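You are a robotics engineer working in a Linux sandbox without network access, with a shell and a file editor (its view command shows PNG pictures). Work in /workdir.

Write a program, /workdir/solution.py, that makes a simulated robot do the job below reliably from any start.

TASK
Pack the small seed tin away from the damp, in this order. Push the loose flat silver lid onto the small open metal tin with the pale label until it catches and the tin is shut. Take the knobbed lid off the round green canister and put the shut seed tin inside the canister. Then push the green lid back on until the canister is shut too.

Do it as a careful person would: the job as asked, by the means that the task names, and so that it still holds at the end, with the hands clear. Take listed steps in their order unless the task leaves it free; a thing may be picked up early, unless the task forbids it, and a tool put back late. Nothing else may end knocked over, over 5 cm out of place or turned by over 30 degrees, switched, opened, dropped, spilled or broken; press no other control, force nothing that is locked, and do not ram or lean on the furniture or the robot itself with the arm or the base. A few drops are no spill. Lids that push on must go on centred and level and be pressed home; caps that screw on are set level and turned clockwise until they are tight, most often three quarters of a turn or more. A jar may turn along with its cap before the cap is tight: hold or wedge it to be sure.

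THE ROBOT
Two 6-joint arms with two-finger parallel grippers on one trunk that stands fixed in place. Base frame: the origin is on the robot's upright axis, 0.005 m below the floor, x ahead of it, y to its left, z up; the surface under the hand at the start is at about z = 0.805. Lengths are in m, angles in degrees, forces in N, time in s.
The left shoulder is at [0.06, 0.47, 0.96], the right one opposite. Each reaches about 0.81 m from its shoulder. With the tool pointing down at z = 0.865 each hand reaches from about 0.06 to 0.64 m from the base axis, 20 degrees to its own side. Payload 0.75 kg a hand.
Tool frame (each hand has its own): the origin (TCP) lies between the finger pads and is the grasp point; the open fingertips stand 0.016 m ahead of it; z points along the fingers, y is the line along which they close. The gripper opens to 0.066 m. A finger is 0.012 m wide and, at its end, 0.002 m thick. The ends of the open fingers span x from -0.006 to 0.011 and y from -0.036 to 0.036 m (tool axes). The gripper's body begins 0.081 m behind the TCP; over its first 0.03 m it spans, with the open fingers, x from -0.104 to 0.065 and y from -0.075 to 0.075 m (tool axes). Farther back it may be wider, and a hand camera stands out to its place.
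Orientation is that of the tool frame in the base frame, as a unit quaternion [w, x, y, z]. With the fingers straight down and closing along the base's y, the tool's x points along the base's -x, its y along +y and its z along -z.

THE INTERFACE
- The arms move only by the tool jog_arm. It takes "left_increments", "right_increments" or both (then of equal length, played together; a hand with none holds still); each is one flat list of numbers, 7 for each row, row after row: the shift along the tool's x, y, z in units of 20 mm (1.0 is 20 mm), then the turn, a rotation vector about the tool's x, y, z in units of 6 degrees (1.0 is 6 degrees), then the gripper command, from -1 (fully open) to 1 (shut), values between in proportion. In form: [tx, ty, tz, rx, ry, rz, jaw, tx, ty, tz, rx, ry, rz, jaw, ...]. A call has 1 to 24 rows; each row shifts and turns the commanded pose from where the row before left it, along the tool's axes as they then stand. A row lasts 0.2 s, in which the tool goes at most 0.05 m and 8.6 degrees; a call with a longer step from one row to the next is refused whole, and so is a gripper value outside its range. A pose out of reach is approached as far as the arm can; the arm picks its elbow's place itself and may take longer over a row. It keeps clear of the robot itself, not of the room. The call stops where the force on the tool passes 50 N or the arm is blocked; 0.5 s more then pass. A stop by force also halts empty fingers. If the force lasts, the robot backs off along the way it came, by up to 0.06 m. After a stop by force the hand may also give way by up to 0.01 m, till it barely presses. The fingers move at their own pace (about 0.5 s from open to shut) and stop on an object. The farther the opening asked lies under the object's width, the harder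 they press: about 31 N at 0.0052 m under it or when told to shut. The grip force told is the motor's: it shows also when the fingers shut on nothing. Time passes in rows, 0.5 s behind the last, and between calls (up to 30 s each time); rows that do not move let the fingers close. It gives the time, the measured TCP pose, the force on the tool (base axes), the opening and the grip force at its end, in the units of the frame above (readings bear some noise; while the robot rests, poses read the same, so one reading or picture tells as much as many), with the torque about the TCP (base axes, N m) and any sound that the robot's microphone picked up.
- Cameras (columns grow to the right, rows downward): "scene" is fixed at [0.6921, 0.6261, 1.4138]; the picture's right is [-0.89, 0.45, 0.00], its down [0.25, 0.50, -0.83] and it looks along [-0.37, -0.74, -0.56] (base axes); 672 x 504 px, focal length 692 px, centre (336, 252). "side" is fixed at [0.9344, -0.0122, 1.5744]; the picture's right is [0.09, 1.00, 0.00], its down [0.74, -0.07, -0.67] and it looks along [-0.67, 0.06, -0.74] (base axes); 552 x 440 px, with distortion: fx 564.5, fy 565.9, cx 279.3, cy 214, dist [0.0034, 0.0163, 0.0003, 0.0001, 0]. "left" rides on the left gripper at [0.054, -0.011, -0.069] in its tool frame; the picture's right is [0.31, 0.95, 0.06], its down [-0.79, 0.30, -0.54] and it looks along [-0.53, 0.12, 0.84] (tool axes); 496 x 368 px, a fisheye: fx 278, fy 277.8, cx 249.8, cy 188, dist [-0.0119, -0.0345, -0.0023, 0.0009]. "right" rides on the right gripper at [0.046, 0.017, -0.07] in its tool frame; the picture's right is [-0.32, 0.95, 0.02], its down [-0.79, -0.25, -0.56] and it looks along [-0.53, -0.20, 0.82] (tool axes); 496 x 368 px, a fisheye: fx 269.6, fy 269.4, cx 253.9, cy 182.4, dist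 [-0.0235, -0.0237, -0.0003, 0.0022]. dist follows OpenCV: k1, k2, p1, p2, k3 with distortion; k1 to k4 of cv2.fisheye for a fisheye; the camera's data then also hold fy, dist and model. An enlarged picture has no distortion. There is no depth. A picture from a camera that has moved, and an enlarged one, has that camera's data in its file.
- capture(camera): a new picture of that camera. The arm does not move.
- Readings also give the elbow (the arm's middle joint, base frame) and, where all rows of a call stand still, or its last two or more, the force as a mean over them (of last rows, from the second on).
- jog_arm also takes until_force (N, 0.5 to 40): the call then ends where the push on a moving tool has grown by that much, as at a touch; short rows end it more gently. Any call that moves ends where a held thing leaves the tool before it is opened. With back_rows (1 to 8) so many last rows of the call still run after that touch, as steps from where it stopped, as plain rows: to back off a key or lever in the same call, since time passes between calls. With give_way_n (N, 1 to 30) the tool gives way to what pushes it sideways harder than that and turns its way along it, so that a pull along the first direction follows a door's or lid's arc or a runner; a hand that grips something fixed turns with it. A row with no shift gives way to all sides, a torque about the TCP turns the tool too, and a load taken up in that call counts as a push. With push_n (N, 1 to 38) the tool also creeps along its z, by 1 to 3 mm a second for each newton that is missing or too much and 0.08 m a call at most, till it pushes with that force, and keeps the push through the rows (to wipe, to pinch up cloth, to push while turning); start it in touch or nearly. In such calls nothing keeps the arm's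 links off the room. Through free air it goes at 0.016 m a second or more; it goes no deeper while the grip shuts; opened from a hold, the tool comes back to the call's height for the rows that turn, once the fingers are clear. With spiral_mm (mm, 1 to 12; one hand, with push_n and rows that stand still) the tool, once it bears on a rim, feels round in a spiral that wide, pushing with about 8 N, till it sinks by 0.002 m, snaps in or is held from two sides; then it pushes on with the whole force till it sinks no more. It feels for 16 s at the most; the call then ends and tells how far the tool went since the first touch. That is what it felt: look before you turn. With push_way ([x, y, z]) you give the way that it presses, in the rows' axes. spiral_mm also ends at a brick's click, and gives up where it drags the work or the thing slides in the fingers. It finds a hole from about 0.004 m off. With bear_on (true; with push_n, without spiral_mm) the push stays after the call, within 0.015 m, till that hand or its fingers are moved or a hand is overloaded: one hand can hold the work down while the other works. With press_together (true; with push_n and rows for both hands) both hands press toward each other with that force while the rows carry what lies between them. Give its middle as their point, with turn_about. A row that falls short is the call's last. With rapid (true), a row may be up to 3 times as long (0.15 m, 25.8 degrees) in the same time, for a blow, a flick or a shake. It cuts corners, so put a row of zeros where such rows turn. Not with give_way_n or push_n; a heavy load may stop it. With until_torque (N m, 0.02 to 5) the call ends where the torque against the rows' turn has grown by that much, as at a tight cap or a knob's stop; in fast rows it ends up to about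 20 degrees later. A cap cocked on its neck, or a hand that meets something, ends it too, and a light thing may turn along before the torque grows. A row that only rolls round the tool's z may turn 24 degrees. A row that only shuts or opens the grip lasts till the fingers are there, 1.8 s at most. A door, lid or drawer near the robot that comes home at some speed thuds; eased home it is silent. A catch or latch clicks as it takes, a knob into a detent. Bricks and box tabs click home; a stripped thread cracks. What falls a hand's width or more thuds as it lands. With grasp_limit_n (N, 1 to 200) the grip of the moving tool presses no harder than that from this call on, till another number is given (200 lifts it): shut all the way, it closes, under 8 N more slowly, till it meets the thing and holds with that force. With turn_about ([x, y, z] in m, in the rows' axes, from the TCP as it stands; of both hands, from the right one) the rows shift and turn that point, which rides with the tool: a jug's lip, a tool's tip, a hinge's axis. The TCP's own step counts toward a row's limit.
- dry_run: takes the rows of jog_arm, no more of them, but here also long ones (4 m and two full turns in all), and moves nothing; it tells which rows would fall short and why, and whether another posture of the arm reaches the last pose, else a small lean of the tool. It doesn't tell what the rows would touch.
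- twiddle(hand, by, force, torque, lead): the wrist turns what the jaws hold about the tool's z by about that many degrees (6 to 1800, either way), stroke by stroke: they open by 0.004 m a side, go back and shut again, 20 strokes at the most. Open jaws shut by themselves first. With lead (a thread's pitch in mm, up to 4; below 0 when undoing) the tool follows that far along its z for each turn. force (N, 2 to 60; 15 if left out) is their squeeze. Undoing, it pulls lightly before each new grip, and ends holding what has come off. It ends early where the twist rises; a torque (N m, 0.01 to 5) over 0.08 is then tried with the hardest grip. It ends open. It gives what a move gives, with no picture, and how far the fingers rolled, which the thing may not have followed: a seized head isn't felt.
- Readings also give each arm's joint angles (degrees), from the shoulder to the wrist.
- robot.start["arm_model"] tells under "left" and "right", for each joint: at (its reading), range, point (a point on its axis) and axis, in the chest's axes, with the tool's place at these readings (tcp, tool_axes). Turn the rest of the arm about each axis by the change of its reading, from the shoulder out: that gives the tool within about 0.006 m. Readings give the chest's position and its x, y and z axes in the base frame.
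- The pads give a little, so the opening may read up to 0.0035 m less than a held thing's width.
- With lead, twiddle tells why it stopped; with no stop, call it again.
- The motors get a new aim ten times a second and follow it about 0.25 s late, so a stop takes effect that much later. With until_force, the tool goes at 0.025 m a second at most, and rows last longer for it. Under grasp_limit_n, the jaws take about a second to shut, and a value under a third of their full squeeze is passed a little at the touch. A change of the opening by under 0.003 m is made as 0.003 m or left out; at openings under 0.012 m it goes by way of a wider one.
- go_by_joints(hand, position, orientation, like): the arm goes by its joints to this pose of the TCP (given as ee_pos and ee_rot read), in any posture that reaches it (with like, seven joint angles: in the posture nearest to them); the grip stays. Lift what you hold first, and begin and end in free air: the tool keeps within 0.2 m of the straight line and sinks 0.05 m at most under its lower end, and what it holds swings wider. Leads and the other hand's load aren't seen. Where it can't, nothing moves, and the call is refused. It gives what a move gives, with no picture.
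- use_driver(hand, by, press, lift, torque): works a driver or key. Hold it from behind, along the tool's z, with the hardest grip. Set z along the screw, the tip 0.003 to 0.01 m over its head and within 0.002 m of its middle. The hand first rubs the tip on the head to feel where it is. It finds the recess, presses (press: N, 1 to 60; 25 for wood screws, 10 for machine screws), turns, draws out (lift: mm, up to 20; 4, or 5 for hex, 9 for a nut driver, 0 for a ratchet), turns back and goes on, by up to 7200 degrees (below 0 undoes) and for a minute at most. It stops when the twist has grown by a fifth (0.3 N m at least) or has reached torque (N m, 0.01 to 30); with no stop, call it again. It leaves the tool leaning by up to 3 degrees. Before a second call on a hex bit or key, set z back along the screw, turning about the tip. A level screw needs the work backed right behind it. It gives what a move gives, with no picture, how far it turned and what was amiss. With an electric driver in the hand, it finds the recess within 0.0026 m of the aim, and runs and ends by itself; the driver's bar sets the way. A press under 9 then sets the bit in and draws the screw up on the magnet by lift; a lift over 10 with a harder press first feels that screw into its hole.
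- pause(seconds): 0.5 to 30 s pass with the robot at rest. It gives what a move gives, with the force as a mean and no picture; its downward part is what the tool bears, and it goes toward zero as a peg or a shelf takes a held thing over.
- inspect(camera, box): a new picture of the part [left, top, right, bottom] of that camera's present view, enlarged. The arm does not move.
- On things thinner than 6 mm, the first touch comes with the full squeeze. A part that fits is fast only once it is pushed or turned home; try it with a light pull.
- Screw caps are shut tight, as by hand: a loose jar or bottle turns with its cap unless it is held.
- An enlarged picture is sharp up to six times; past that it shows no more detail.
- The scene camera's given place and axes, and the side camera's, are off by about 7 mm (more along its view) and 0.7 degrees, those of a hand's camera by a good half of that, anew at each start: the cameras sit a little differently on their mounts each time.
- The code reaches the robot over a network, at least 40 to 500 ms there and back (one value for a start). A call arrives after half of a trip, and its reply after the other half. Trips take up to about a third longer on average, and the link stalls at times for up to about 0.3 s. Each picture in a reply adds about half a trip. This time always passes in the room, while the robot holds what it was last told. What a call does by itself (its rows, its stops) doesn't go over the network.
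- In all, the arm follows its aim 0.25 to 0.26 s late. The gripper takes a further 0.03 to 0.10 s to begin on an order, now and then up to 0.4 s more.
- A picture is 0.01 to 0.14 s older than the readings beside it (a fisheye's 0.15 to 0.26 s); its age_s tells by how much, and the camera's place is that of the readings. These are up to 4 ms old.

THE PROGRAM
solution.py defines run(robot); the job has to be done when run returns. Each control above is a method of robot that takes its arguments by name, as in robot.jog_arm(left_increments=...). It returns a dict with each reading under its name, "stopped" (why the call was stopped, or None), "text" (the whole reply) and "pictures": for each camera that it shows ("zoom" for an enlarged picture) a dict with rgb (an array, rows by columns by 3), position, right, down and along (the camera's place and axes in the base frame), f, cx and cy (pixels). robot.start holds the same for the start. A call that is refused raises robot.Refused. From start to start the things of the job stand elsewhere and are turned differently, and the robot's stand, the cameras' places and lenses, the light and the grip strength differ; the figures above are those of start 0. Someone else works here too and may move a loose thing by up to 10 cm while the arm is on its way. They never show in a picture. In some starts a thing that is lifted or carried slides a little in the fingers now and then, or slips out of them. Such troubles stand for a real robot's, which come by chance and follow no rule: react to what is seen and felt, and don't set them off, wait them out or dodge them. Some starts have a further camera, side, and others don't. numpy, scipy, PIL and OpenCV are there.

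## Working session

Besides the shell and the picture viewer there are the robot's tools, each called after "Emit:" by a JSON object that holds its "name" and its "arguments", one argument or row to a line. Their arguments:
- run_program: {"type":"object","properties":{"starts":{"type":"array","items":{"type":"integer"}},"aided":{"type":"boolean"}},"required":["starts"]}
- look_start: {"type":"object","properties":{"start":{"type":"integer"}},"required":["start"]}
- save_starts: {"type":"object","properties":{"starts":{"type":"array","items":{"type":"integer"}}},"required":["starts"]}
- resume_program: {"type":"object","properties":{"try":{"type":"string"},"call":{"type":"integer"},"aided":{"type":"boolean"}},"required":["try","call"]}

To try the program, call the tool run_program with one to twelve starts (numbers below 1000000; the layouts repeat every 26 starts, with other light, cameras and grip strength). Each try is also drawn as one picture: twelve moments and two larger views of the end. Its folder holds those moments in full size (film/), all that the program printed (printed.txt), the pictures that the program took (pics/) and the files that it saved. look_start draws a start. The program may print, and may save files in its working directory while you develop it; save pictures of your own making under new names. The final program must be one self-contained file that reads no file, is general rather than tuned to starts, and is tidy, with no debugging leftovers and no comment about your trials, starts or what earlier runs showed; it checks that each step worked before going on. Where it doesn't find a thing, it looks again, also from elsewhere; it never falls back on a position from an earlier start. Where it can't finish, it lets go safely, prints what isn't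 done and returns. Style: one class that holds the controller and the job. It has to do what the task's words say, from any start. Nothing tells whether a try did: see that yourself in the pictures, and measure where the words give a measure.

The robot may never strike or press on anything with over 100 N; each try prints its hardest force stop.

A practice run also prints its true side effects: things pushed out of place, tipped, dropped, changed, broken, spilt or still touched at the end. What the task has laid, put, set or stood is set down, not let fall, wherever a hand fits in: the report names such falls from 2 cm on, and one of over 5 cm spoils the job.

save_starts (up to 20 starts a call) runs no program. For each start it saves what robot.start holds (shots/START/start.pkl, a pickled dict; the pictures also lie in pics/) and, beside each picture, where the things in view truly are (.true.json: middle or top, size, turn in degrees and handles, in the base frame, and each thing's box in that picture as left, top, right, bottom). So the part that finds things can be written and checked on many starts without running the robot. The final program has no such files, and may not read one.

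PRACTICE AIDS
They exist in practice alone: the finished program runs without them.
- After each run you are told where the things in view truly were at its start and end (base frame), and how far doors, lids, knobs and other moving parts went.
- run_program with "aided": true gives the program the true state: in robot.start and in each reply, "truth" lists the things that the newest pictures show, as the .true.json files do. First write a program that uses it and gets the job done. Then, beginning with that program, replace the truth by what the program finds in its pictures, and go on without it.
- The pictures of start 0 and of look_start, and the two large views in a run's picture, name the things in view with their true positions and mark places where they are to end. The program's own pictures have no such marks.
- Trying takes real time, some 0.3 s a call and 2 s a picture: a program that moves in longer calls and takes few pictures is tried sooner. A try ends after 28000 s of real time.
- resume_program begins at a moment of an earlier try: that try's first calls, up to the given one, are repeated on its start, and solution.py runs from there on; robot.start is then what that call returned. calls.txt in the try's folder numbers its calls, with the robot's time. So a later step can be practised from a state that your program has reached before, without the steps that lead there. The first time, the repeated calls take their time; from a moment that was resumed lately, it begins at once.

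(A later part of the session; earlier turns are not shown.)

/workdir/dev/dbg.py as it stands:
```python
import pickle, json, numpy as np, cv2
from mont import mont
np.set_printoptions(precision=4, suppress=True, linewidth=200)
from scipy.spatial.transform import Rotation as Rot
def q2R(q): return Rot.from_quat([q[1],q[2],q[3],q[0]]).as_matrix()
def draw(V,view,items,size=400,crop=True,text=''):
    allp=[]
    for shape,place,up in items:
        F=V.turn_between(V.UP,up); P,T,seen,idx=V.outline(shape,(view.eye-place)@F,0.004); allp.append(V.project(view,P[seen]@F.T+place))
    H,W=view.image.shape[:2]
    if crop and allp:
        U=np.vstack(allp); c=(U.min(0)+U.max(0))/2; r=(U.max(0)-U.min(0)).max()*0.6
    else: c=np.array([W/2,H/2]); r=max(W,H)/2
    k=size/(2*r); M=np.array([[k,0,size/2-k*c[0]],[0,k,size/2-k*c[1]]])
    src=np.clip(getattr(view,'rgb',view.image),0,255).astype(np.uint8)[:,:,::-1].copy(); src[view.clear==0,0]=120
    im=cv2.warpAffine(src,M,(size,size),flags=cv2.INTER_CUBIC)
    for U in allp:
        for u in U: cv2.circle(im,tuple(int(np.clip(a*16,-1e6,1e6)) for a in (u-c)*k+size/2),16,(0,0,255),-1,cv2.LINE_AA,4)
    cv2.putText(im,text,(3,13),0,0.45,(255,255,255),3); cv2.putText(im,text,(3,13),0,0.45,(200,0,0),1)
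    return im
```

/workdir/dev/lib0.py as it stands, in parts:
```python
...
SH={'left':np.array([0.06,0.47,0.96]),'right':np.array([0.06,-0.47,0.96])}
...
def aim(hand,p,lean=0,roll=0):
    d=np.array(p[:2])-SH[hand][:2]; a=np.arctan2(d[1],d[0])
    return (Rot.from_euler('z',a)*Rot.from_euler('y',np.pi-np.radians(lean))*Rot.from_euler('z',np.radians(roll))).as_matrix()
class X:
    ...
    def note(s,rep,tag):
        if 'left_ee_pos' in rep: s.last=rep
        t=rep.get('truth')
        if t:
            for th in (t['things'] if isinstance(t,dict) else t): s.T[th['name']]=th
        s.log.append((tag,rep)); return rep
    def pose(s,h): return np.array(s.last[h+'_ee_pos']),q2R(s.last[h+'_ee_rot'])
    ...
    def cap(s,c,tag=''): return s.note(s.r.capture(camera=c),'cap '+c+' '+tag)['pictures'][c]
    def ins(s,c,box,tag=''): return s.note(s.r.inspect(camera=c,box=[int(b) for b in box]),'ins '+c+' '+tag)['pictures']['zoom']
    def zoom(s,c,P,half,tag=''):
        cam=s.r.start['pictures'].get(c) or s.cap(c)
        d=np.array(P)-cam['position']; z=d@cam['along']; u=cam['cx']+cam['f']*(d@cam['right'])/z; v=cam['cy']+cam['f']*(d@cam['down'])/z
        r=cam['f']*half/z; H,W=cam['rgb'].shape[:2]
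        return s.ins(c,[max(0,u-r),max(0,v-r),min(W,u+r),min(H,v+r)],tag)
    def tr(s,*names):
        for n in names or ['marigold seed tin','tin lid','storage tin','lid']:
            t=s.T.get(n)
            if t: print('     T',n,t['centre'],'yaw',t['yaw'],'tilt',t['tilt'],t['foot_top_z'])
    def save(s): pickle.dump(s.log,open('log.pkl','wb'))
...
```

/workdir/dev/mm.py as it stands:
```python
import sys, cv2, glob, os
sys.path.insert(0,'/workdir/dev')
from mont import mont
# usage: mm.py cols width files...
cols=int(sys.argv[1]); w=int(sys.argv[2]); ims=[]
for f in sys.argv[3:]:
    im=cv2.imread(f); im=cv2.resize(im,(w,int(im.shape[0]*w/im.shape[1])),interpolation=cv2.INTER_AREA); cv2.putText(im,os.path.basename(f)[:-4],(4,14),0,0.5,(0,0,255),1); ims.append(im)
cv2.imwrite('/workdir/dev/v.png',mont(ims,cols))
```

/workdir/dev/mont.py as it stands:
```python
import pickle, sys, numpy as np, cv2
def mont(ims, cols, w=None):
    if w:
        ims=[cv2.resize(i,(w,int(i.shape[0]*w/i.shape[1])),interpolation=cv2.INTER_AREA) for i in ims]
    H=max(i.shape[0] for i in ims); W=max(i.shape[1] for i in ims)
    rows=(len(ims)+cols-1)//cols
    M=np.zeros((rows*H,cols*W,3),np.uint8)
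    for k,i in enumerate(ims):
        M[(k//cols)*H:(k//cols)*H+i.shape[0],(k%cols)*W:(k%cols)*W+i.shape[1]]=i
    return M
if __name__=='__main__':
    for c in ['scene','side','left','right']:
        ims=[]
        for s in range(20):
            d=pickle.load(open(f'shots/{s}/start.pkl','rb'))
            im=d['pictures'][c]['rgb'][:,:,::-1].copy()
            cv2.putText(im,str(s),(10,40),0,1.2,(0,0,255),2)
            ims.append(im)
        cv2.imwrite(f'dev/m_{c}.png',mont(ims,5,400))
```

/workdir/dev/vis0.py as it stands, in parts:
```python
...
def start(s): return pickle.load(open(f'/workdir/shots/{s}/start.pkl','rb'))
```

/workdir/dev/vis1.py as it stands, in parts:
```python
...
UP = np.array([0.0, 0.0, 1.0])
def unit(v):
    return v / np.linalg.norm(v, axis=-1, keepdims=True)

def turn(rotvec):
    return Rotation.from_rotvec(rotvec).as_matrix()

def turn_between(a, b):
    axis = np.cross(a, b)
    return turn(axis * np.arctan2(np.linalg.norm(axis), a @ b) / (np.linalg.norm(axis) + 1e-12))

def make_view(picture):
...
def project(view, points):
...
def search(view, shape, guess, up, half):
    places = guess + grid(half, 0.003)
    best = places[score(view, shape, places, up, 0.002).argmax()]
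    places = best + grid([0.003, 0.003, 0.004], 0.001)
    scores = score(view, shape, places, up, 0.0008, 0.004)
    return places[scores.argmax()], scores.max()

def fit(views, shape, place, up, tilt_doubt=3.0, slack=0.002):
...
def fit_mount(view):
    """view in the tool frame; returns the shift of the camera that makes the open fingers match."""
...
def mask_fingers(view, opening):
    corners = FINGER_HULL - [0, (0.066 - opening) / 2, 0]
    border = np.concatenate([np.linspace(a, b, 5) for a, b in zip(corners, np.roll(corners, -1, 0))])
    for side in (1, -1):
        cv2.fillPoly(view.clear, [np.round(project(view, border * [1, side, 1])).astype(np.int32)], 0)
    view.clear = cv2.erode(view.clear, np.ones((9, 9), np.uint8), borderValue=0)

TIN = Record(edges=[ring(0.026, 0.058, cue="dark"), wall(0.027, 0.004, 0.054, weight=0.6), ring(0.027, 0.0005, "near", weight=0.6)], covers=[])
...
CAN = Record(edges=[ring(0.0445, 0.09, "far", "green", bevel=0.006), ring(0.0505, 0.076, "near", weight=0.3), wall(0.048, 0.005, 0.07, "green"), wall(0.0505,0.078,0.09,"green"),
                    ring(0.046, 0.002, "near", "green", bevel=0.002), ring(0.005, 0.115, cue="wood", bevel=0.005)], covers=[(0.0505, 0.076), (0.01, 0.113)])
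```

View /workdir/dev/v.png

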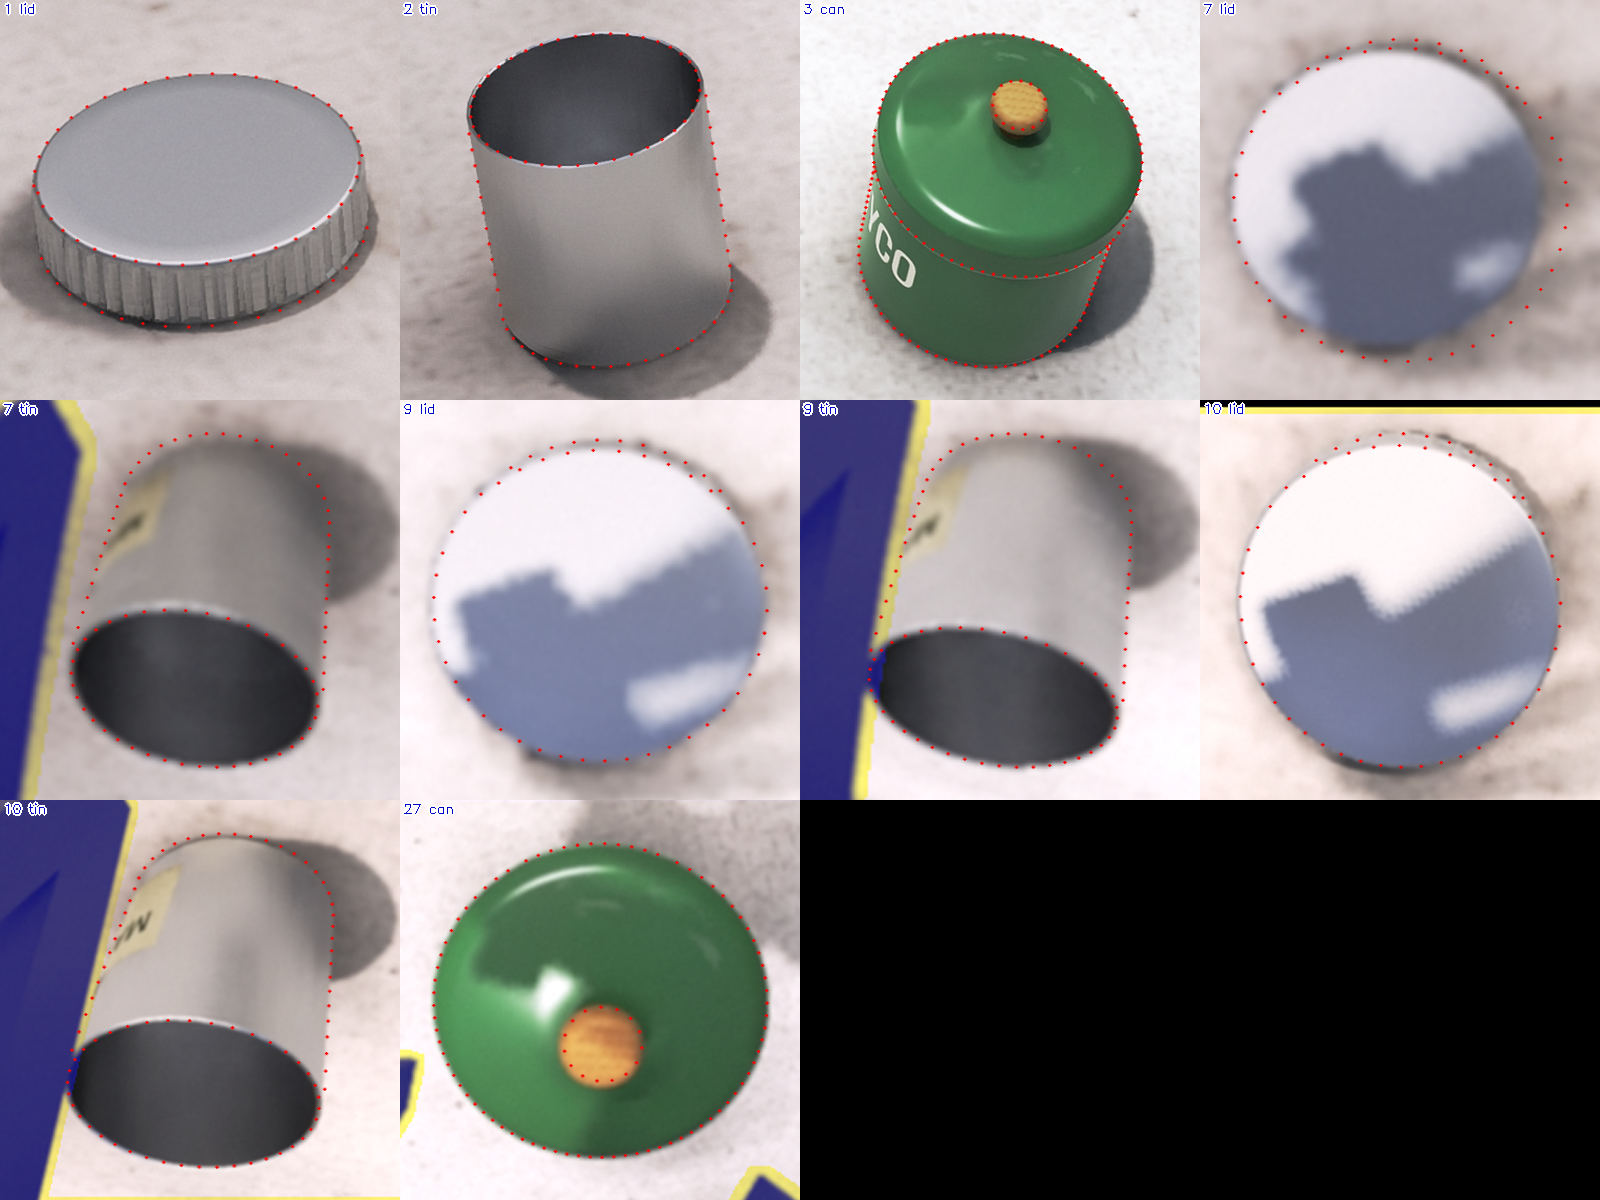

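```bash
cd /workdir/dev; cat > kin.py <<'E'
class Kin:
    def __init__(s,start,h):
        m=start['arm_model'][h]; k=[0,1,3,4,5,6]; s.k=k
        c=np.array([0,0,start['chest position'][2]])
        s.q0=np.radians(m['at'])[k]; s.pt=np.array(m['point'])[k]+c; s.ax=unit(np.array(m['axis'])[k]); s.tcp=np.array(m['tcp'])+c
        s.R=Rotation.from_matrix(np.array(m['tool_axes']).T).as_matrix()
    def fk(s,q):
        R=np.eye(3); t=np.zeros(3); A=[];P=[]
        for a,p,d in zip(s.ax,s.pt,q-s.q0):
            A.append(R@a); P.append(R@p+t); r=turn(a*d); t=t+R@(p-r@p); R=R@r
        p=R@s.tcp+t; A=np.array(A)
        return p,R@s.R,np.vstack([np.cross(A,p-np.array(P)).T,A.T])
    def ik(s,p,R,q):
        for _ in range(15):
            p1,R1,J=s.fk(q); e=np.r_[p-p1,Rotation.from_matrix(R@R1.T).as_rotvec()]
            if np.abs(e).max()<1e-6: break
            q=q+np.clip(np.linalg.solve(J.T@J+1e-6*np.eye(6),J.T@e),-.3,.3)
        return q
E
cat > t2.py <<'E'
from dbg import *; from vis1 import *; exec(open('kin.py').read()); exec(open('lib0.py').read())
log=pickle.load(open('../runs/003_start0/log.pkl','rb')); K=Kin(log[0][1],'right')
L=np.array([0.451,-0.155,0.811]); Rc=aim('right',L)
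for tag,r in log:
    if not tag.startswith('jog') or 'knob' in tag: continue
    if 'above' in tag: pc=L+[0,0,.1]
    if 'lower' in tag: pc=L+[0,0,.07]
    if '[' in tag: pc=pc+eval(tag[4:])
    q=np.radians(r['right_joint angles'])[K.k]; p,R,J=K.fk(q)
    qm=K.ik(np.array(r['right_ee_pos']),q2R(r['right_ee_rot']),q); qc=K.ik(pc,Rc,q)
    print(tag[4:].ljust(16),np.round((p-r['right_ee_pos'])*1000,1),np.round(np.degrees(qm),2),np.round(np.degrees(qc-qm),2),np.round(-J.T@np.r_[r['right_contact_force'],r['right_ft_torque']],2))
E
python3 t2.py
```

```text
above lid        [ 0.   0.1 -0. ] [39.09 31.4  72.46  0.3  76.32  0.19] [-0.24  0.89 -1.07 -0.3   0.04 -0.23] [-0.04 -1.93 -5.69 -0.13 -4.06 -0.02]
zero             [-0.2  0.  -0.1] [38.98 31.6  72.07  0.3  76.51  0.08] [-0.13  0.68 -0.68 -0.3  -0.14 -0.12] [-0.13 -1.41 -5.43 -0.15 -4.09 -0.07]
zero             [-0.2  0.  -0.1] [38.98 31.6  72.07  0.3  76.51  0.08] [-0.13  0.68 -0.68 -0.3  -0.14 -0.12] [-0.65 -1.6  -5.76 -0.32 -4.26 -0.04]
lower            [ 0.3 -0.3  0.2] [38.94 33.65 73.76  0.34 72.16 -0.1 ] [-0.09  0.4   0.52 -0.33 -0.44  0.06] [-0.08  3.44  2.83  0.03  0.42 -0.  ]
[0.002, 0, 0]    [0.4 0.1 0.3] [38.82 33.97 73.92  0.3  71.93 -0.22] [-0.11  0.39 -0.19 -0.3   0.02  0.03] [-0.28 -0.76 -3.88 -0.04 -2.71  0.  ]
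[0.002, 0, 0]    [-0.1  0.5  0. ] [38.67 34.38 73.44  0.34 72.11 -0.26] [-0.11  0.3  -0.26 -0.34  0.08 -0.07] [-0.62 -1.81 -5.93 -0.13 -3.67  0.02]
[0.002, 0, 0]    [-0.2 -0.  -0.8] [38.51 34.64 72.84  0.34 72.45 -0.43] [-0.08  0.35 -0.22 -0.34 -0.02 -0.04] [-0.59 -2.34 -6.25 -0.1  -3.7   0.03]
[-0.002, 0, 0]   [-0.2 -0.  -0.8] [38.51 34.64 72.84  0.34 72.45 -0.43] [ 0.06  0.03  0.34 -0.34 -0.26  0.1 ] [ 0.4  -1.05 -2.79  0.28 -1.55  0.03]
[-0.002, 0, 0]   [-0.2 -0.  -0.8] [38.51 34.64 72.84  0.34 72.45 -0.43] [ 0.2  -0.28  0.89 -0.34 -0.5   0.24] [0.62 1.7  2.38 0.32 1.14 0.03]
[-0.002, 0, 0]   [0.3 0.1 0.4] [38.63 34.57 73.63  0.35 72.1  -0.42] [ 0.22 -0.52  0.65 -0.35 -0.38  0.37] [0.31 2.38 4.04 0.2  1.9  0.05]
[0, 0, 0.002]    [-0.1  0.6  0.5] [38.66 34.56 73.67  0.35 72.07 -0.39] [ 0.2  -0.64  0.44 -0.35 -0.05  0.35] [0.34 0.92 2.86 0.23 1.86 0.04]
[0, 0, 0.002]    [-0.   0.   0.4] [38.73 34.66 73.47  0.31 72.42 -0.31] [ 0.12 -0.87  0.47 -0.31 -0.1   0.26] [ 0.57 -0.34  0.55  0.33  0.89  0.06]
[0, 0, 0.002]    [0.1 0.1 0.4] [38.72 34.63 73.51  0.35 72.51 -0.33] [ 0.14 -0.97  0.25 -0.35  0.11  0.29] [-0.13 -0.44  0.7   0.05  1.08  0.04]
[0, 0, 0.002]    [-0.2  0.2 -0.5] [38.72 34.6  73.58  0.28 72.63 -0.31] [ 0.13 -1.06  0.   -0.28  0.3   0.26] [-0.06 -0.89  0.84  0.09  1.38  0.06]
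[0, 0, -0.002]   [-0.   0.3  0.4] [38.72 34.6  73.58  0.28 72.63 -0.31] [ 0.13 -0.94  0.18 -0.28 -0.    0.26] [ 0.2  -0.65  0.69  0.2   1.02  0.06]
[0, 0, -0.002]   [-0.   0.3  0.4] [38.72 34.6  73.58  0.28 72.63 -0.31] [ 0.13 -0.81  0.36 -0.28 -0.31  0.26] [ 0.08  0.2   1.4   0.09  0.91 -0.02]
[0, 0, -0.002]   [-0.1  0.2  0.4] [38.72 34.68 73.43  0.28 72.69 -0.3 ] [ 0.13 -0.77  0.68 -0.28 -0.68  0.26] [-0.04  1.25  2.87  0.05  1.44  0.02]
```

```bash
cd /workdir/dev; cat > lib1.py <<'E'
BAND=np.radians([0.13,0.55,0.42,0.3,0.25,0.15])
class Y(X):
    def __init__(s,robot):
        st=robot.start
        if 'arm_model' not in st: print('no arm model',st.keys())
        s.K={h:Kin(st,h) for h in SH}
        X.__init__(s,robot); s.mount={}; s.mid={h:np.zeros(6) for h in SH}; s.quiet=False
    def show(s,h,tag=''):
        if s.quiet: return
        r=s.last; p,R=s.pose(h); pc,Rc=s.cmd[h]
        extra=[l for l in r['text'].split('\n') if not l.startswith(('left_','right_','chest','time_s','truth')) and 'joints allow' not in l]
        print(f"{tag} t={r['time_s']:.0f} {h[0]} p={p} p-c={np.round((p-pc)*1000,1)} rot={np.round(np.degrees(Rot.from_matrix(R@Rc.T).as_rotvec()),1)} F={r[h+'_contact_force']} w={r[h+'_grip_width']} g={r[h+'_finger_force']}",r['stopped'] or '',str(extra)[:300] if extra else '')
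    def q(s,h):
        K=s.K[h]; return K.ik(*s.pose(h),np.radians(s.last[h+'_joint angles'])[K.k])
    def move(s,h,p,R=None,*a,**k):
        q0=s.q(h); rep=X.move(s,h,p,R,*a,**k); q=s.q(h); lag=s.K[h].ik(*s.cmd[h],q)-q
        s.mid[h]=np.where(np.abs(q-q0)>np.radians([.04,.06,.12,.15,.15,.15]),lag-np.sign(q-q0)*BAND,np.clip(s.mid[h],lag-BAND,lag+BAND)); s.lag=lag; s.dq=q-q0
        s.log[-1][1]['cmd']=(h,s.cmd[h])
        return rep
    def settle(s,h,p,R,tol=0.0006,n=6,verbose=False):
        K=s.K[h]; s.quiet=True
        for i in range(n+1):
            pm,Rm=s.pose(h); er=np.degrees(Rot.from_matrix(R@Rm.T).as_rotvec())
            if (np.linalg.norm(pm-p)<tol and np.linalg.norm(er)<0.8) or i==n: break
            q=s.q(h); qt=K.ik(p,R,q); e=qt-q
            qc=qt+s.mid[h]+np.sign(e)*BAND*(np.abs(e)>np.radians([.03,.03,.05,.1,.1,.2]))
            pc,Rc,_=K.fk(qc); s.move(h,pc,Rc,hold=1)
            if verbose: print('   e',np.round(np.degrees(e),2),'dq',np.round(np.degrees(s.dq),2),'lag',np.round(np.degrees(s.lag),2),np.round((s.pose(h)[0]-p)*1000,1))
        s.quiet=False; print('settled',i,np.round((pm-p)*1000,1),np.round(er,1))
    def go(s,h,p,R=None,tag='',**k):
        R=s.goal[1] if R is None else R; s.goal=(np.array(p),R); s.quiet=True; s.move(h,p,R,tag); s.settle(h,np.array(p),R,**k)
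    def calib(s,h):
        v=make_view(s.cap(h)); p,R=s.pose(h); v.eye=R.T@(v.eye-p); v.axes=R.T@v.axes; sh,q=fit_mount(v); s.mount[h]=(v.eye,v.axes,sh,v); print('mount',sh*1000,q)
    def hview(s,h,P=None,half=0.045,tag=''):
        eye,axes,sh,v0=s.mount[h]; p,R=s.pose(h)
        if P is None: pic=s.cap(h,tag)
        else:
            u=project(v0,R.T@(P-p)-sh); r=half*v0.focal[0]/np.linalg.norm(R.T@(P-p)-eye)
            pic=s.ins(h,[max(0,u[0]-r),max(0,u[1]-r),min(496,u[0]+r),min(368,u[1]+r)],tag)
        v=make_view(pic); R=v.axes@axes.T; p=v.eye-R@eye
        v.eye=eye+sh; v.axes=axes; mask_fingers(v,s.last[h+'_grip_width']); v.eye=R@v.eye+p; v.axes=R@axes; v.tool=(p,R)
        s.log[-1][1]['view']=dict(eye=v.eye,axes=v.axes,clear=v.clear,tool=v.tool); return v
    def see(s,h,shape,guess,up=UP,mid=0.03,half=0.05,rng=(0.02,0.02,0.012),tag='',tilt=3.0):
        v=s.hview(h,guess+mid*up,half,tag); b,sc=search(v,shape,guess,up,rng); f=fit([v],shape,b,up,tilt); f.tool=v.tool
        print('see',tag,round(sc,2),f.place,np.round(np.degrees(f.up[:2]),1),round(f.support,2),'at mid',f.place+mid*f.up); s.log[-1][1]['fit']=(f.place,f.up); return f
    def foot(s,n): t=s.T[n]; return np.array(t['centre'][:2]+[t['foot_top_z'][0]])
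def run(robot):
    x=Y(robot)
    try: exp(x)
    finally: x.save()
E
cat > e2.py <<'E'
def exp(x):
    h='left'; x.calib(h); C=x.foot('storage tin'); R=aim(h,C)
    print(x.r.dry_run(left_increments=[0,0,1,0,0,0,-1]))
    x.go(h,C+[0,0,0.17]+R[:,0]*0.03,R,verbose=True)
    f=x.see(h,CAN,C,mid=0.09,half=0.075)
    x.go(h,C+[0,0,0.15],R,verbose=True)
    f=x.see(h,CAN,f.place,f.up,mid=0.115,half=0.07)
    R=turn_between(UP,f.up)@R; K=f.place+0.115*f.up
    x.go(h,K-R@[0.003,0,0.008],R,verbose=True)
    f=x.see(h,CAN,f.place,f.up,mid=0.115,half=0.07)
    x.move(h,*x.cmd[h],jaw=1,hold=3,tag='grip'); x.zoom('scene',C+[0,0,.1],0.08); x.tr('storage tin','lid')
    for i in range(8):
        x.move(h,x.cmd[h][0]+0.007*f.up,tag='pull'); x.zoom('side',C+[0,0,.07],0.1); x.tr('storage tin','lid')
    x.zoom('scene',C+[0,0,.12],0.09); x.cap(h)
E
cat lib0.py vis1.py kin.py lib1.py e2.py > ../solution.py
```

```text
(no output)
```

Emit:
{"name": "run_program", "arguments": {
  "starts": [0],
  "aided": true
}}

```text
start 0: the program ran to its end; ended at 57 s after 46 calls; force stops 0; side effects: powder tin/cap is still touched; picture: runs/004_start0/film.png
truly, at the start (base frame, m): marigold seed tin middle [0.548, -0.152, 0.834], turned 11.0 degrees; storage tin middle [0.526, 0.196, 0.85], turned 8.0 degrees; lid middle [0.526, 0.196, 0.903], turned 8.0 degrees; tin lid middle [0.451, -0.155, 0.811], turned -57.0 degrees
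truly, at the end (base frame, m): marigold seed tin middle [0.548, -0.152, 0.834], turned 11.0 degrees; storage tin middle [0.526, 0.195, 0.85], turned 8.0 degrees; lid middle [0.533, 0.196, 0.982], turned 9.0 degrees; measuring spoon middle [0.794, 0.144, 0.809], turned -53.0 degrees; dry leaf middle [0.742, 0.401, 0.807], turned -21.0 degrees; tin lid middle [0.451, -0.155, 0.811], turned -57.0 degrees; mycorrhizae pouch middle [0.784, -0.021, 0.859], turned -119.0 degrees; pouch top middle [0.844, -0.055, 0.932]
.23  0.14 -1.    0.1   0.84 -0.18] lag [ 0.02 -2.1  -0.33 -0.47  0.07 -0.29] [-0.1  0.6 -1. ]
settled 6 [-0.1  0.6 -1. ] [-0.1 -0.4 -0. ]
see  0.72 [0.5183 0.1985 0.8042] [4.  1.1] 0.84 at mid [0.5264 0.2007 0.9189]
grip t=39 l p=[0.5273 0.2002 0.9254] p-c=[ -2.2  -0.2 -20.7] rot=[ 0.7  2.2 -0. ] F=[11.9, -7.2, 0.1] w=0.0191 g=31.1  ['heard: pop']
     T storage tin [0.526, 0.196, 0.85] yaw 8.0 tilt 0 [0.805, 0.895]
     T lid [0.526, 0.196, 0.905] yaw 8.0 tilt 0 [0.883, 0.927]
pull t=41 l p=[0.5278 0.1999 0.9317] p-c=[ -2.2  -0.6 -21.4] rot=[ 0.7  2.1 -0.1] F=[-0.3, 0.4, -7.2] w=0.0191 g=30.9  
     T storage tin [0.526, 0.195, 0.85] yaw 8.0 tilt 0 [0.805, 0.895]
     T lid [0.526, 0.196, 0.912] yaw 8.0 tilt 0 [0.89, 0.934]
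pull t=43 l p=[0.5285 0.2004 0.939 ] p-c=[ -2.   -0.3 -21.1] rot=[ 0.7  2.1 -0.1] F=[-0.9, 1.5, -7.5] w=0.0191 g=30.8  
     T storage tin [0.526, 0.195, 0.85] yaw 8.0 tilt 0 [0.805, 0.895]
     T lid [0.527, 0.196, 0.919] yaw 8.0 tilt 0 [0.897, 0.941]
pull t=45 l p=[0.529  0.2002 0.9478] p-c=[ -2.   -0.6 -19.2] rot=[ 0.6  2.  -0.1] F=[-1.9, 0.5, -8.0] w=0.0191 g=31.4  
     T storage tin [0.526, 0.195, 0.85] yaw 8.0 tilt 0 [0.805, 0.895]
     T lid [0.527, 0.196, 0.927] yaw 8.0 tilt 0 [0.905, 0.95]
pull t=47 l p=[0.53   0.2002 0.9583] p-c=[ -1.4  -0.7 -15.7] rot=[ 0.4  1.7 -0.1] F=[-6.8, 2.2, -6.2] w=0.0191 g=30.9  
     T storage tin [0.526, 0.195, 0.85] yaw 8.0 tilt 0 [0.805, 0.895]
     T lid [0.529, 0.196, 0.938] yaw 8.0 tilt 1 [0.915, 0.961]
pull t=49 l p=[0.5311 0.1996 0.9703] p-c=[ -0.8  -1.5 -10.7] rot=[ 0.2  1.1 -0.2] F=[-12.5, 7.0, -7.3] w=0.0191 g=31.0  
     T storage tin [0.526, 0.195, 0.85] yaw 8.0 tilt 0 [0.805, 0.895]
     T lid [0.53, 0.196, 0.95] yaw 8.0 tilt 1 [0.927, 0.974]
pull t=51 l p=[0.5323 0.2    0.9813] p-c=[-0.1 -1.2 -6.7] rot=[-0.1  0.7 -0.2] F=[-17.7, 8.6, -8.6] w=0.0191 g=30.3  
     T storage tin [0.526, 0.195, 0.85] yaw 8.0 tilt 0 [0.805, 0.895]
     T lid [0.531, 0.196, 0.961] yaw 9.0 tilt 2 [0.937, 0.985]
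pull t=53 l p=[0.5329 0.2008 0.9935] p-c=[-0.  -0.6 -1.5] rot=[-0.3  0.2 -0.2] F=[-23.3, 12.8, -8.6] w=0.0191 g=30.9  
     T storage tin [0.526, 0.195, 0.85] yaw 8.0 tilt 0 [0.805, 0.895]
     T lid [0.532, 0.196, 0.973] yaw 9.0 tilt 2 [0.948, 0.998]
pull t=55 l p=[0.5338 0.2    1.0028] p-c=[ 0.4 -1.5  0.9] rot=[-0.4 -0.  -0.2] F=[-25.2, 13.0, -9.1] w=0.0191 g=30.6  
     T storage tin [0.526, 0.195, 0.85] yaw 8.0 tilt 0 [0.805, 0.895]
     T lid [0.533, 0.196, 0.982] yaw 9.0 tilt 3 [0.957, 1.007]
```

```bash
cd /workdir/runs/004_start0; head -28 printed.txt | cut -c1-250; cd pics; python3 /workdir/dev/mm.py 4 400 $(ls *zoom.png | head -4) $(ls *zoom.png | tail -3) $(ls *left.png | tail -1)
```

```text
mount [-1.8211 -1.9078 -1.4576] 0.97
{'stopped': None, 'text': 'every row is in reach', 'every row is in reach': '', 'truth': [{'name': 'marigold seed tin', 'centre': [0.548, -0.152, 0.834], 'size': [0.054, 0.054, 0.058], 'yaw': 11.0, 'tilt': 0, 'foot_top_z': [0.805, 0.863]}, {'name': '
   e [-0.14  0.34 -0.11 -0.39 -0.35 -0.32] dq [-0.44  0.14 -0.   -0.57 -0.93 -0.9 ] lag [ 0.15  0.54 -0.23 -0.82  0.23  0.25] [3.  2.  1.2]
   e [ 0.29  0.2  -0.11  0.18  0.58  0.57] dq [ 0.46  0.25 -0.14  0.33  1.11  1.07] lag [ 0.23  0.49 -0.2  -0.37  0.2   0.05] [-2.5 -0.9 -0.3]
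   e [-0.17 -0.05  0.03 -0.15 -0.53 -0.5 ] dq [-0.23 -0.    0.01 -0.4  -0.13 -0.83] lag [ 0.03 -0.66  0.24 -0.73 -0.7   0.09] [-0.4  1.8 -0.3]
   e [ 0.05 -0.05  0.02  0.24 -0.4   0.34] dq [-0.03 -0.05  0.38  0.71 -1.24  0.43] lag [ 0.37 -0.66 -0.14 -0.59  0.15  0.3 ] [ 1.  -1.6 -1.9]
   e [ 0.08 -0.   -0.36 -0.46  0.85 -0.09] dq [ 0.14  0.02 -1.12 -1.08  1.52  0.05] lag [ 0.31 -0.14 -0.22 -0.58 -0.02  0.01] [1.2 1.2 3.8]
   e [-0.06 -0.02  0.76  0.61 -0.67 -0.14] dq [-0.02 -0.03  1.12  0.83 -1.08  0.08] lag [ 0.01 -0.11  0.26 -0.2  -0.11 -0.07] [-0.4 -1.  -1.8]
settled 6 [-0.4 -1.  -1.8] [ 0.2 -0.1 -0.2]
see  0.5 [0.5171 0.1996 0.8019] [3.5 0.8] 0.71 at mid [0.5225 0.2008 0.8917]
   e [-0.08  0.71 -0.86 -0.19  0.32 -0.26] dq [-0.12  0.82 -1.13 -0.36  0.29 -0.13] lag [-0.03  0.6  -0.58 -0.62  0.35 -0.4 ] [1.4 0.4 0.4]
   e [ 0.05 -0.11  0.27  0.17  0.03 -0.13] dq [ 0.06  0.02  0.07  0.42  0.15 -0.4 ] lag [ 0.22 -0.63  0.45 -0.27 -0.02  0.02] [-0.3 -1.  -0.2]
   e [-0.01 -0.13  0.2  -0.25 -0.12  0.27] dq [ 0.   -0.06  0.47 -0.52 -0.15  0.24] lag [ 0.07 -0.7   0.18 -0.6  -0.12  0.34] [-0.3  1.1 -2.1]
   e [-0.02 -0.07 -0.27  0.27  0.03  0.02] dq [-0.02  0.1  -0.66  0.66  0.38  0.11] lag [ 0.09 -0.88 -0.27 -0.39 -0.22  0.11] [-0.6 -1.2  0.4]
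   e [ 0.   -0.17  0.39 -0.39 -0.35 -0.08] dq [-0.07 -0.15  0.73 -0.56 -0.9  -0.08] lag [ 0.16 -2.    0.23 -0.82 -0.16  0.19] [ 1.3  0.7 -2. ]
   e [ 0.07 -0.02 -0.35  0.17  0.56 -0.  ] dq [ 0.24 -0.01 -0.58  0.2   0.89  0.25] lag [ 0.25 -1.46 -0.38 -0.25  0.01 -0.06] [-1.2 -1.3  1.1]
settled 6 [-1.2 -1.3  1.1] [-0.  -0.1 -0.1]
see  0.69 [0.5165 0.1986 0.8031] [3.8 1.1] 0.79 at mid [0.5242 0.2008 0.9178]
   e [-0.07  0.78 -0.25 -0.09  0.04 -0.15] dq [-0.2   1.05 -0.72  0.13  0.23 -0.09] lag [ 0.07  0.5  -0.62 -0.61  0.09 -0.06] [ 1.  -0.  -0.2]
   e [ 0.13 -0.28  0.47 -0.22 -0.2  -0.06] dq [ 0.29  0.02  0.32 -0.49 -0.46 -0.08] lag [ 0.16 -0.91  0.37 -0.42 -0.14  0.02] [ 0.8 -1.1 -2.2]
   e [-0.16 -0.3   0.15  0.27  0.26  0.02] dq [-0.27  0.05 -0.06  0.74  0.66  0.06] lag [ 0.02 -1.26  0.57 -0.29 -0.04 -0.05] [-1.  -0.1 -2.1]
   e [ 0.11 -0.35  0.21 -0.47 -0.4  -0.04] dq [ 0.04 -0.02  0.06 -0.67 -0.35 -0.07] lag [ 0.35 -1.59  0.72 -0.7  -0.59  0.02] [ 0.8  1.1 -2.4]
   e [ 0.07 -0.33  0.15  0.19 -0.05  0.02] dq [ 0.22 -0.15  0.76  0.18 -0.43  0.19] lag [ 0.2  -1.77  0.12 -0.08  0.04 -0.16] [-1.6 -0.6 -4.9]
   e [-0.15 -0.18 -0.61  0.02  0.38 -0.16] dq [-0.23  0.14 -1.    0.1   0.84 -0.18] lag [ 0.02 -2.1  -0.33 -0.47  0.07 -0.29] [-0.1  0.6 -1. ]
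settled 6 [-0.1  0.6 -1. ] [-0.1 -0.4 -0. ]
see  0.72 [0.5183 0.1985 0.8042] [4.  1.1] 0.84 at mid [0.5264 0.2007 0.9189]
grip t=39 l p=[0.5273 0.2002 0.9254] p-c=[ -2.2  -0.2 -20.7] rot=[ 0.7  2.2 -0. ] F=[11.9, -7.2, 0.1] w=0.0191 g=31.1  ['heard: pop']
     T storage tin [0.526, 0.196, 0.85] yaw 8.0 tilt 0 [0.805, 0.895]
```

View /workdir/dev/v.png

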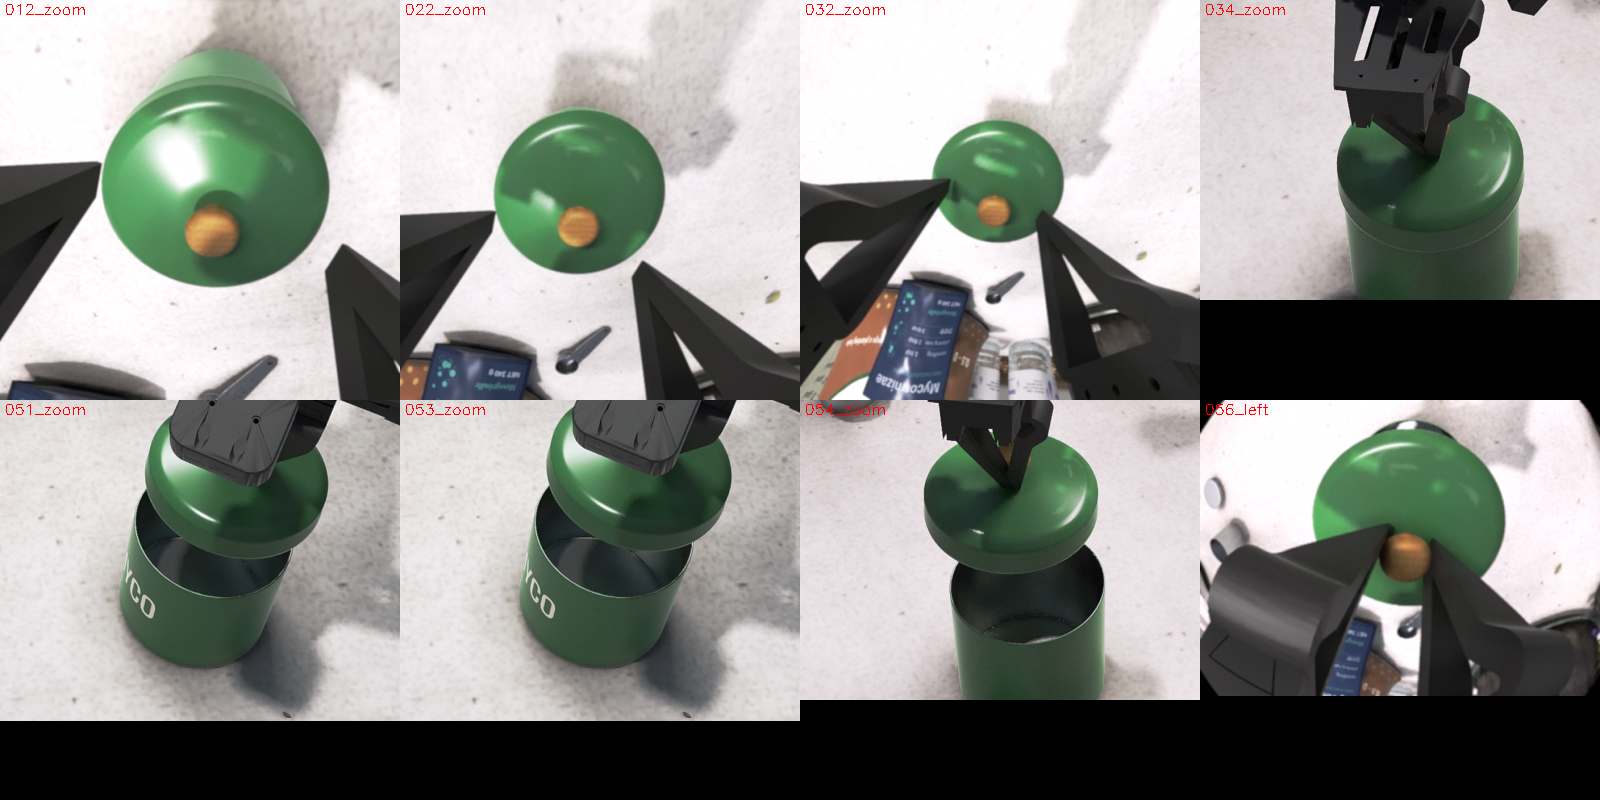

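```bash
cd /workdir/dev; cat > e3.py <<'E'
def exp(x):
    h='right'; x.calib(h); T=x.foot('marigold seed tin'); d=np.linalg.norm(T[:2]-SH[h][:2]); lean=np.degrees(np.arcsin(np.clip((d-0.55)/0.2,0,1))); R=aim(h,T,lean)
    x.quiet=True
    x.move(h,T+[0,0,0.16],R); x.move(h,T+[0,0,0.105],R,hold=2)
    import io,contextlib
    f=x.see(h,TIN,T,mid=0.05,half=0.04); K=x.K[h]; q0=K.ik(*x.cmd[h],x.q(h))
    amp=np.radians([0.12,0.3,0.25,0.15,0.15,0.15])*[1,1,-1,1,1,1]; seq=[1,2,3,2,1,0,-1,-2,-3,-4,-5,-6,-7,-8,-7,-6,-5,-4,-3,-2,-1,0,1,2,3]
    print('d',d,'lean',lean,np.degrees(q0))
    for k in seq:
        p,Rc,_=K.fk(q0+k*amp); x.move(h,p,Rc,hold=1)
        with contextlib.redirect_stdout(io.StringIO()): f=x.see(h,TIN,f.place,f.up,mid=0.05,half=0.04,rng=(.003,.003,.003))
        print(k,np.round(np.degrees(x.lag),2),np.round((f.place+0.058*f.up-T-[0,0,.058])*1000,1),np.round(np.degrees(f.up[:2]),1))
E
cat lib0.py vis1.py kin.py lib1.py e3.py > ../solution.py
```

```text
(no output)
```

Emit:
{"name": "run_program", "arguments": {
  "starts": [4,8],
  "aided": true
}}

```text
start 4: the program ran to its end; ended at 31 s after 54 calls; force stops 0; side effects: none; picture: runs/005_start4/film.png
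truly, at the start (base frame, m): marigold seed tin middle [0.387, -0.128, 0.825], turned 121.0 degrees; storage tin middle [0.498, 0.066, 0.841], turned -113.0 degrees; lid middle [0.498, 0.066, 0.894], turned -113.0 degrees; tin lid middle [0.462, -0.192, 0.803], turned -121.0 degrees
truly, at the end (base frame, m): marigold seed tin middle [0.387, -0.128, 0.825], turned 121.0 degrees; storage tin middle [0.498, 0.066, 0.841], turned -113.0 degrees; tin lid middle [0.462, -0.192, 0.803], turned -121.0 degrees; lid middle [0.498, 0.066, 0.894], turned -113.0 degrees; potting scoop middle [0.628, -0.425, 0.817], turned -17.0 degrees; mycorrhizae pouch middle [0.797, -0.079, 0.85], turned -123.0 degrees
mount [-4.2034 -1.7801  3.6507] 0.96
see  0.26 [ 0.3866 -0.1154  0.7986] [-2.2 -2.8] 0.67 at mid [ 0.3847 -0.1179  0.8485]
d 0.4731733297640517 lean 0.0 [46.2787 27.1668 82.0696  0.0041 70.8035 -0.0424]
1 [-0.32  0.45  0.8  -0.08 -0.71 -0.6 ] [-2.8 10.2  2.9] [-2.1 -3.1]
2 [-0.19  0.36  0.44 -0.3  -0.28 -0.32] [-2.3  9.8  1.5] [-2.2 -2.8]
3 [-0.06  0.59  0.13 -0.2  -0.1  -0.15] [-2.5  9.4  1.4] [-2.2 -2.8]
2 [-0.12  0.29  0.38 -0.35 -0.25 -0.23] [-2.5  9.5  1.7] [-2.2 -2.7]
1 [-0.23 -0.04  0.52 -0.17 -0.4  -0.34] [-2.7  9.2  1. ] [-2.1 -2.7]
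0 [-0.25 -0.38  0.43 -0.3  -0.43 -0.28] [-2.5  9.2  1.5] [-2.3 -2.7]
-1 [-0.   -0.62  0.36 -0.5  -0.42  0.21] [-2.8  8.8  1.9] [-2.2 -2.7]
-2 [-0.14 -0.99  0.58 -0.04 -0.59  0.1 ] [-2.5  8.9  3.1] [-2.2 -3.1]
-3 [-0.17 -1.25  0.74 -0.19 -0.7  -0.11] [-2.4  9.1  3. ] [-2.2 -3. ]
-4 [-0.23 -1.61  0.41 -0.27 -0.35 -0.23] [-2.4  8.6  3.2] [-2.2 -3.1]
-5 [-0.06 -1.69  0.44 -0.49 -0.36 -0.07] [-2.4  8.9  3.3] [-2.2 -3.1]
-6 [-0.17 -1.56  0.24 -0.33 -0.1   0.09] [-2.2  8.8  3.4] [-2.2 -3.2]
-7 [ 0.   -1.73  0.52 -0.44 -0.3   0.22] [-2.3  8.4  3.7] [-2.2 -3.1]
-8 [-0.02 -1.88  0.65 -0.43 -0.41 -0.03] [-2.2  9.3  2.8] [-2.3 -2.9]
-7 [ 0.08 -1.48  0.25 -0.23 -0.11  0.08] [-2.2  9.4  2.8] [-2.3 -3. ]
-6 [ 0.07 -1.23  0.09 -0.08  0.01  0.09] [-2.2  9.4  3. ] [-2.3 -2.9]
-5 [ 0.24 -0.97 -0.13 -0.32  0.18  0.33] [-1.9  8.6  3.1] [-2.2 -3.1]
-4 [ 0.07 -0.61 -0.45 -0.01  0.41  0.23] [-2.4  9.   3.5] [-2.2 -3.2]
-3 [ 0.15 -0.33 -0.69  0.11  0.2   0.36] [-2.3  9.   3.2] [-2.2 -3. ]
-2 [ 0.29 -0.03 -0.53 -0.3   0.16  0.46] [-2.2  9.   3.3] [-2.2 -3.1]
-1 [ 0.41  0.27 -0.67 -0.1   0.31  0.49] [-2.2  8.9  3.3] [-2.2 -3.1]
0 [ 0.29  0.55 -0.55  0.03  0.36  0.52] [-2.5  9.3  3.2] [-2.2 -3.1]
1 [ 0.28  0.57 -0.38 -0.07  0.1   0.25] [-2.6  9.2  2.5] [-2.2 -2.8]
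2 [ 0.36  0.53 -0.36 -0.13  0.16  0.43] [-2.5  8.9  3.1] [-2.2 -3.1]
3 [ 0.2   0.64 -0.63  0.08  0.37  0.28] [-2.5  9.4  2.3] [-2.3 -2.7]

start 8: the program ran to its end; ended at 52 s after 54 calls; force stops 0; side effects: none; picture: runs/005_start8/film.png
truly, at the start (base frame, m): marigold seed tin middle [0.605, -0.1, 0.831], turned 64.0 degrees; storage tin middle [0.478, 0.145, 0.847], turned 136.0 degrees; lid middle [0.478, 0.145, 0.9], turned 136.0 degrees; tin lid middle [0.451, -0.154, 0.808], turned -40.0 degrees
truly, at the end (base frame, m): marigold seed tin middle [0.605, -0.1, 0.831], turned 64.0 degrees; storage tin middle [0.478, 0.145, 0.847], turned 136.0 degrees; tin lid middle [0.451, -0.154, 0.808], turned -40.0 degrees; mycorrhizae pouch middle [0.789, -0.056, 0.856], turned -127.0 degrees; pouch top middle [0.844, -0.098, 0.929]; lid middle [0.478, 0.145, 0.9], turned 136.0 degrees; potting scoop middle [0.628, -0.395, 0.823], turned -33.0 degrees; measuring spoon middle [0.828, 0.121, 0.806], turned 11.0 degrees; worm castings sack middle [0.956, -0.223, 0.907], turned -131.0 degrees
mount [-0.1678 -1.0327 -2.1508] 0.95
see  0.5 [ 0.6065 -0.0953  0.8068] [-2.  -1.8] 0.55 at mid [ 0.6048 -0.0969  0.8567]
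d 0.6587298384011461 lean 32.932402394708944 [34.1741 45.3131 55.0671  0.0044 46.7385 -0.0474]
1 [ 0.04 -0.24  1.36 -0.38 -0.75  0.1 ] [-0.1  2.8  4.6] [-3.8 -1.3]
2 [ 0.14 -0.06  0.96 -0.12 -0.47  0.18] [0.4 3.8 3.3] [-3.4 -0.7]
3 [ 0.03  0.12  0.55 -0.02 -0.25  0.09] [-0.7  3.1  4.3] [-3.8 -1.3]
2 [-0.08 -0.32  0.96 -0.58 -0.8  -0.02] [-0.4  3.   4.4] [-3.9 -1.3]
1 [-0.23 -0.59  0.67 -0.33 -0.54 -0.26] [-0.6  2.9  4.6] [-3.9 -1.3]
0 [-0.24 -0.86  0.78 -0.53 -0.45 -0.24] [-0.6  3.2  4.6] [-3.9 -1.3]
-1 [-0.09 -1.22  1.1  -0.81 -0.79  0.02] [-0.6  3.   4.5] [-3.8 -1.3]
-2 [-0.23 -1.47  0.78 -0.3  -0.6  -0.23] [-0.7  3.   4.5] [-3.8 -1.4]
-3 [-0.24 -1.84  0.96 -0.15 -0.81 -0.42] [-0.9  3.2  4.5] [-3.8 -1.4]
-4 [-0.17 -2.13  0.65 -0.33 -0.45 -0.24] [-0.9  3.   4.3] [-3.7 -1.4]
-5 [-0.16 -2.42  0.88 -0.62 -0.59 -0.08] [-0.6  3.4  3.8] [-3.6 -1.3]
-6 [-0.18 -2.33  0.28 -0.62 -0.08 -0.17] [-0.8  3.4  3.5] [-3.6 -1.4]
-7 [-0.22 -2.55  0.69 -0.64 -0.39 -0.31] [-0.7  3.6  3.6] [-3.6 -1.4]
-8 [-0.22 -2.33  0.36 -0.8  -0.14 -0.19] [-0.4  3.5  3.5] [-3.6 -1.5]
-7 [-0.09 -2.07  0.37 -0.63 -0.59 -0.07] [-0.5  3.5  3.4] [-3.6 -1.5]
-6 [ 0.02 -1.7  -0.05 -0.3  -0.23  0.02] [-0.5  3.6  3.3] [-3.6 -1.5]
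-5 [ 0.04 -1.46 -0.14 -0.26 -0.14 -0.14] [-0.3  3.5  3.6] [-3.6 -1.4]
-4 [ 0.03 -1.17 -0.41 -0.16  0.07 -0.1 ] [-0.4  3.5  3.7] [-3.7 -1.4]
-3 [-0.02 -0.91 -0.52 -0.14  0.19 -0.17] [-0.6  3.3  3.5] [-3.7 -1.3]
-2 [ 0.08 -0.52  0.29 -0.16 -0.5  -0.03] [-0.5  2.7  4.6] [-3.8 -1.4]
-1 [ 0.09 -0.25  0.11 -0.02 -0.24  0.02] [-0.6  2.9  4.4] [-3.8 -1.4]
0 [ 0.23  0.1  -0.23 -0.47 -0.02  0.35] [-0.6  2.7  4.5] [-3.8 -1.4]
1 [ 0.19 -0.16  0.53 -0.46 -0.63  0.36] [-0.6  2.9  4.6] [-3.8 -1.3]
2 [ 0.14  0.16  0.08 -0.19 -0.31  0.29] [-0.6  3.   4.7] [-3.8 -1.3]
3 [ 0.19  0.17 -0.09 -0.16 -0.14  0.28] [-0.6  2.8  4.5] [-3.9 -1.3]
```

```bash
cd /workdir/dev; cat > e4.py <<'E'
def exp(x):
    h='right'; T=x.foot('marigold seed tin'); R=aim(h,T,0)
    x.quiet=True
    x.move(h,T+[0,0,0.16],R); x.move(h,T+[0,0,0.105],R,hold=2)
    K=x.K[h]; q0=K.ik(*x.cmd[h],x.q(h))
    def raw(rows,tag):
        r=x.note(x.r.jog_arm(right_increments=[float(v) for row in rows for v in list(np.array(row)/20)+[0,0,0,-1]]),'raw')
        x.cmd[h]=(x.cmd[h][0]+R@np.sum(rows,0)/1000,R)
        print(tag,np.round((x.pose(h)[0]-x.cmd[h][0])@R*1000,1),np.round(np.degrees(K.ik(*x.cmd[h],q0)-x.q(h)),2),np.round(np.array(r[h+'_contact_force'])@R,1),r[h+'_ft_torque'])
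    for i in range(4): raw([[0,0,0]]*3,'zero')
    for i in range(6): raw([[0,0.02,0],[0,-0.02,0]],'tiny')
    for i in range(6): raw([[0,5,0],[0,5,0],[0,-2,0],[0,-2,0],[0,-2,0],[0,-2,0],[0,-2,0],[0,0,0]],'out-back')
    for i in range(12): raw([[0,-0.3,0],[0,0,0]],'0.3')
    for i in range(6): raw([[0,-0.1,0]]*20,'slow 2')
E
cat lib0.py vis1.py kin.py lib1.py e4.py > ../solution.py
```

```text
(no output)
```

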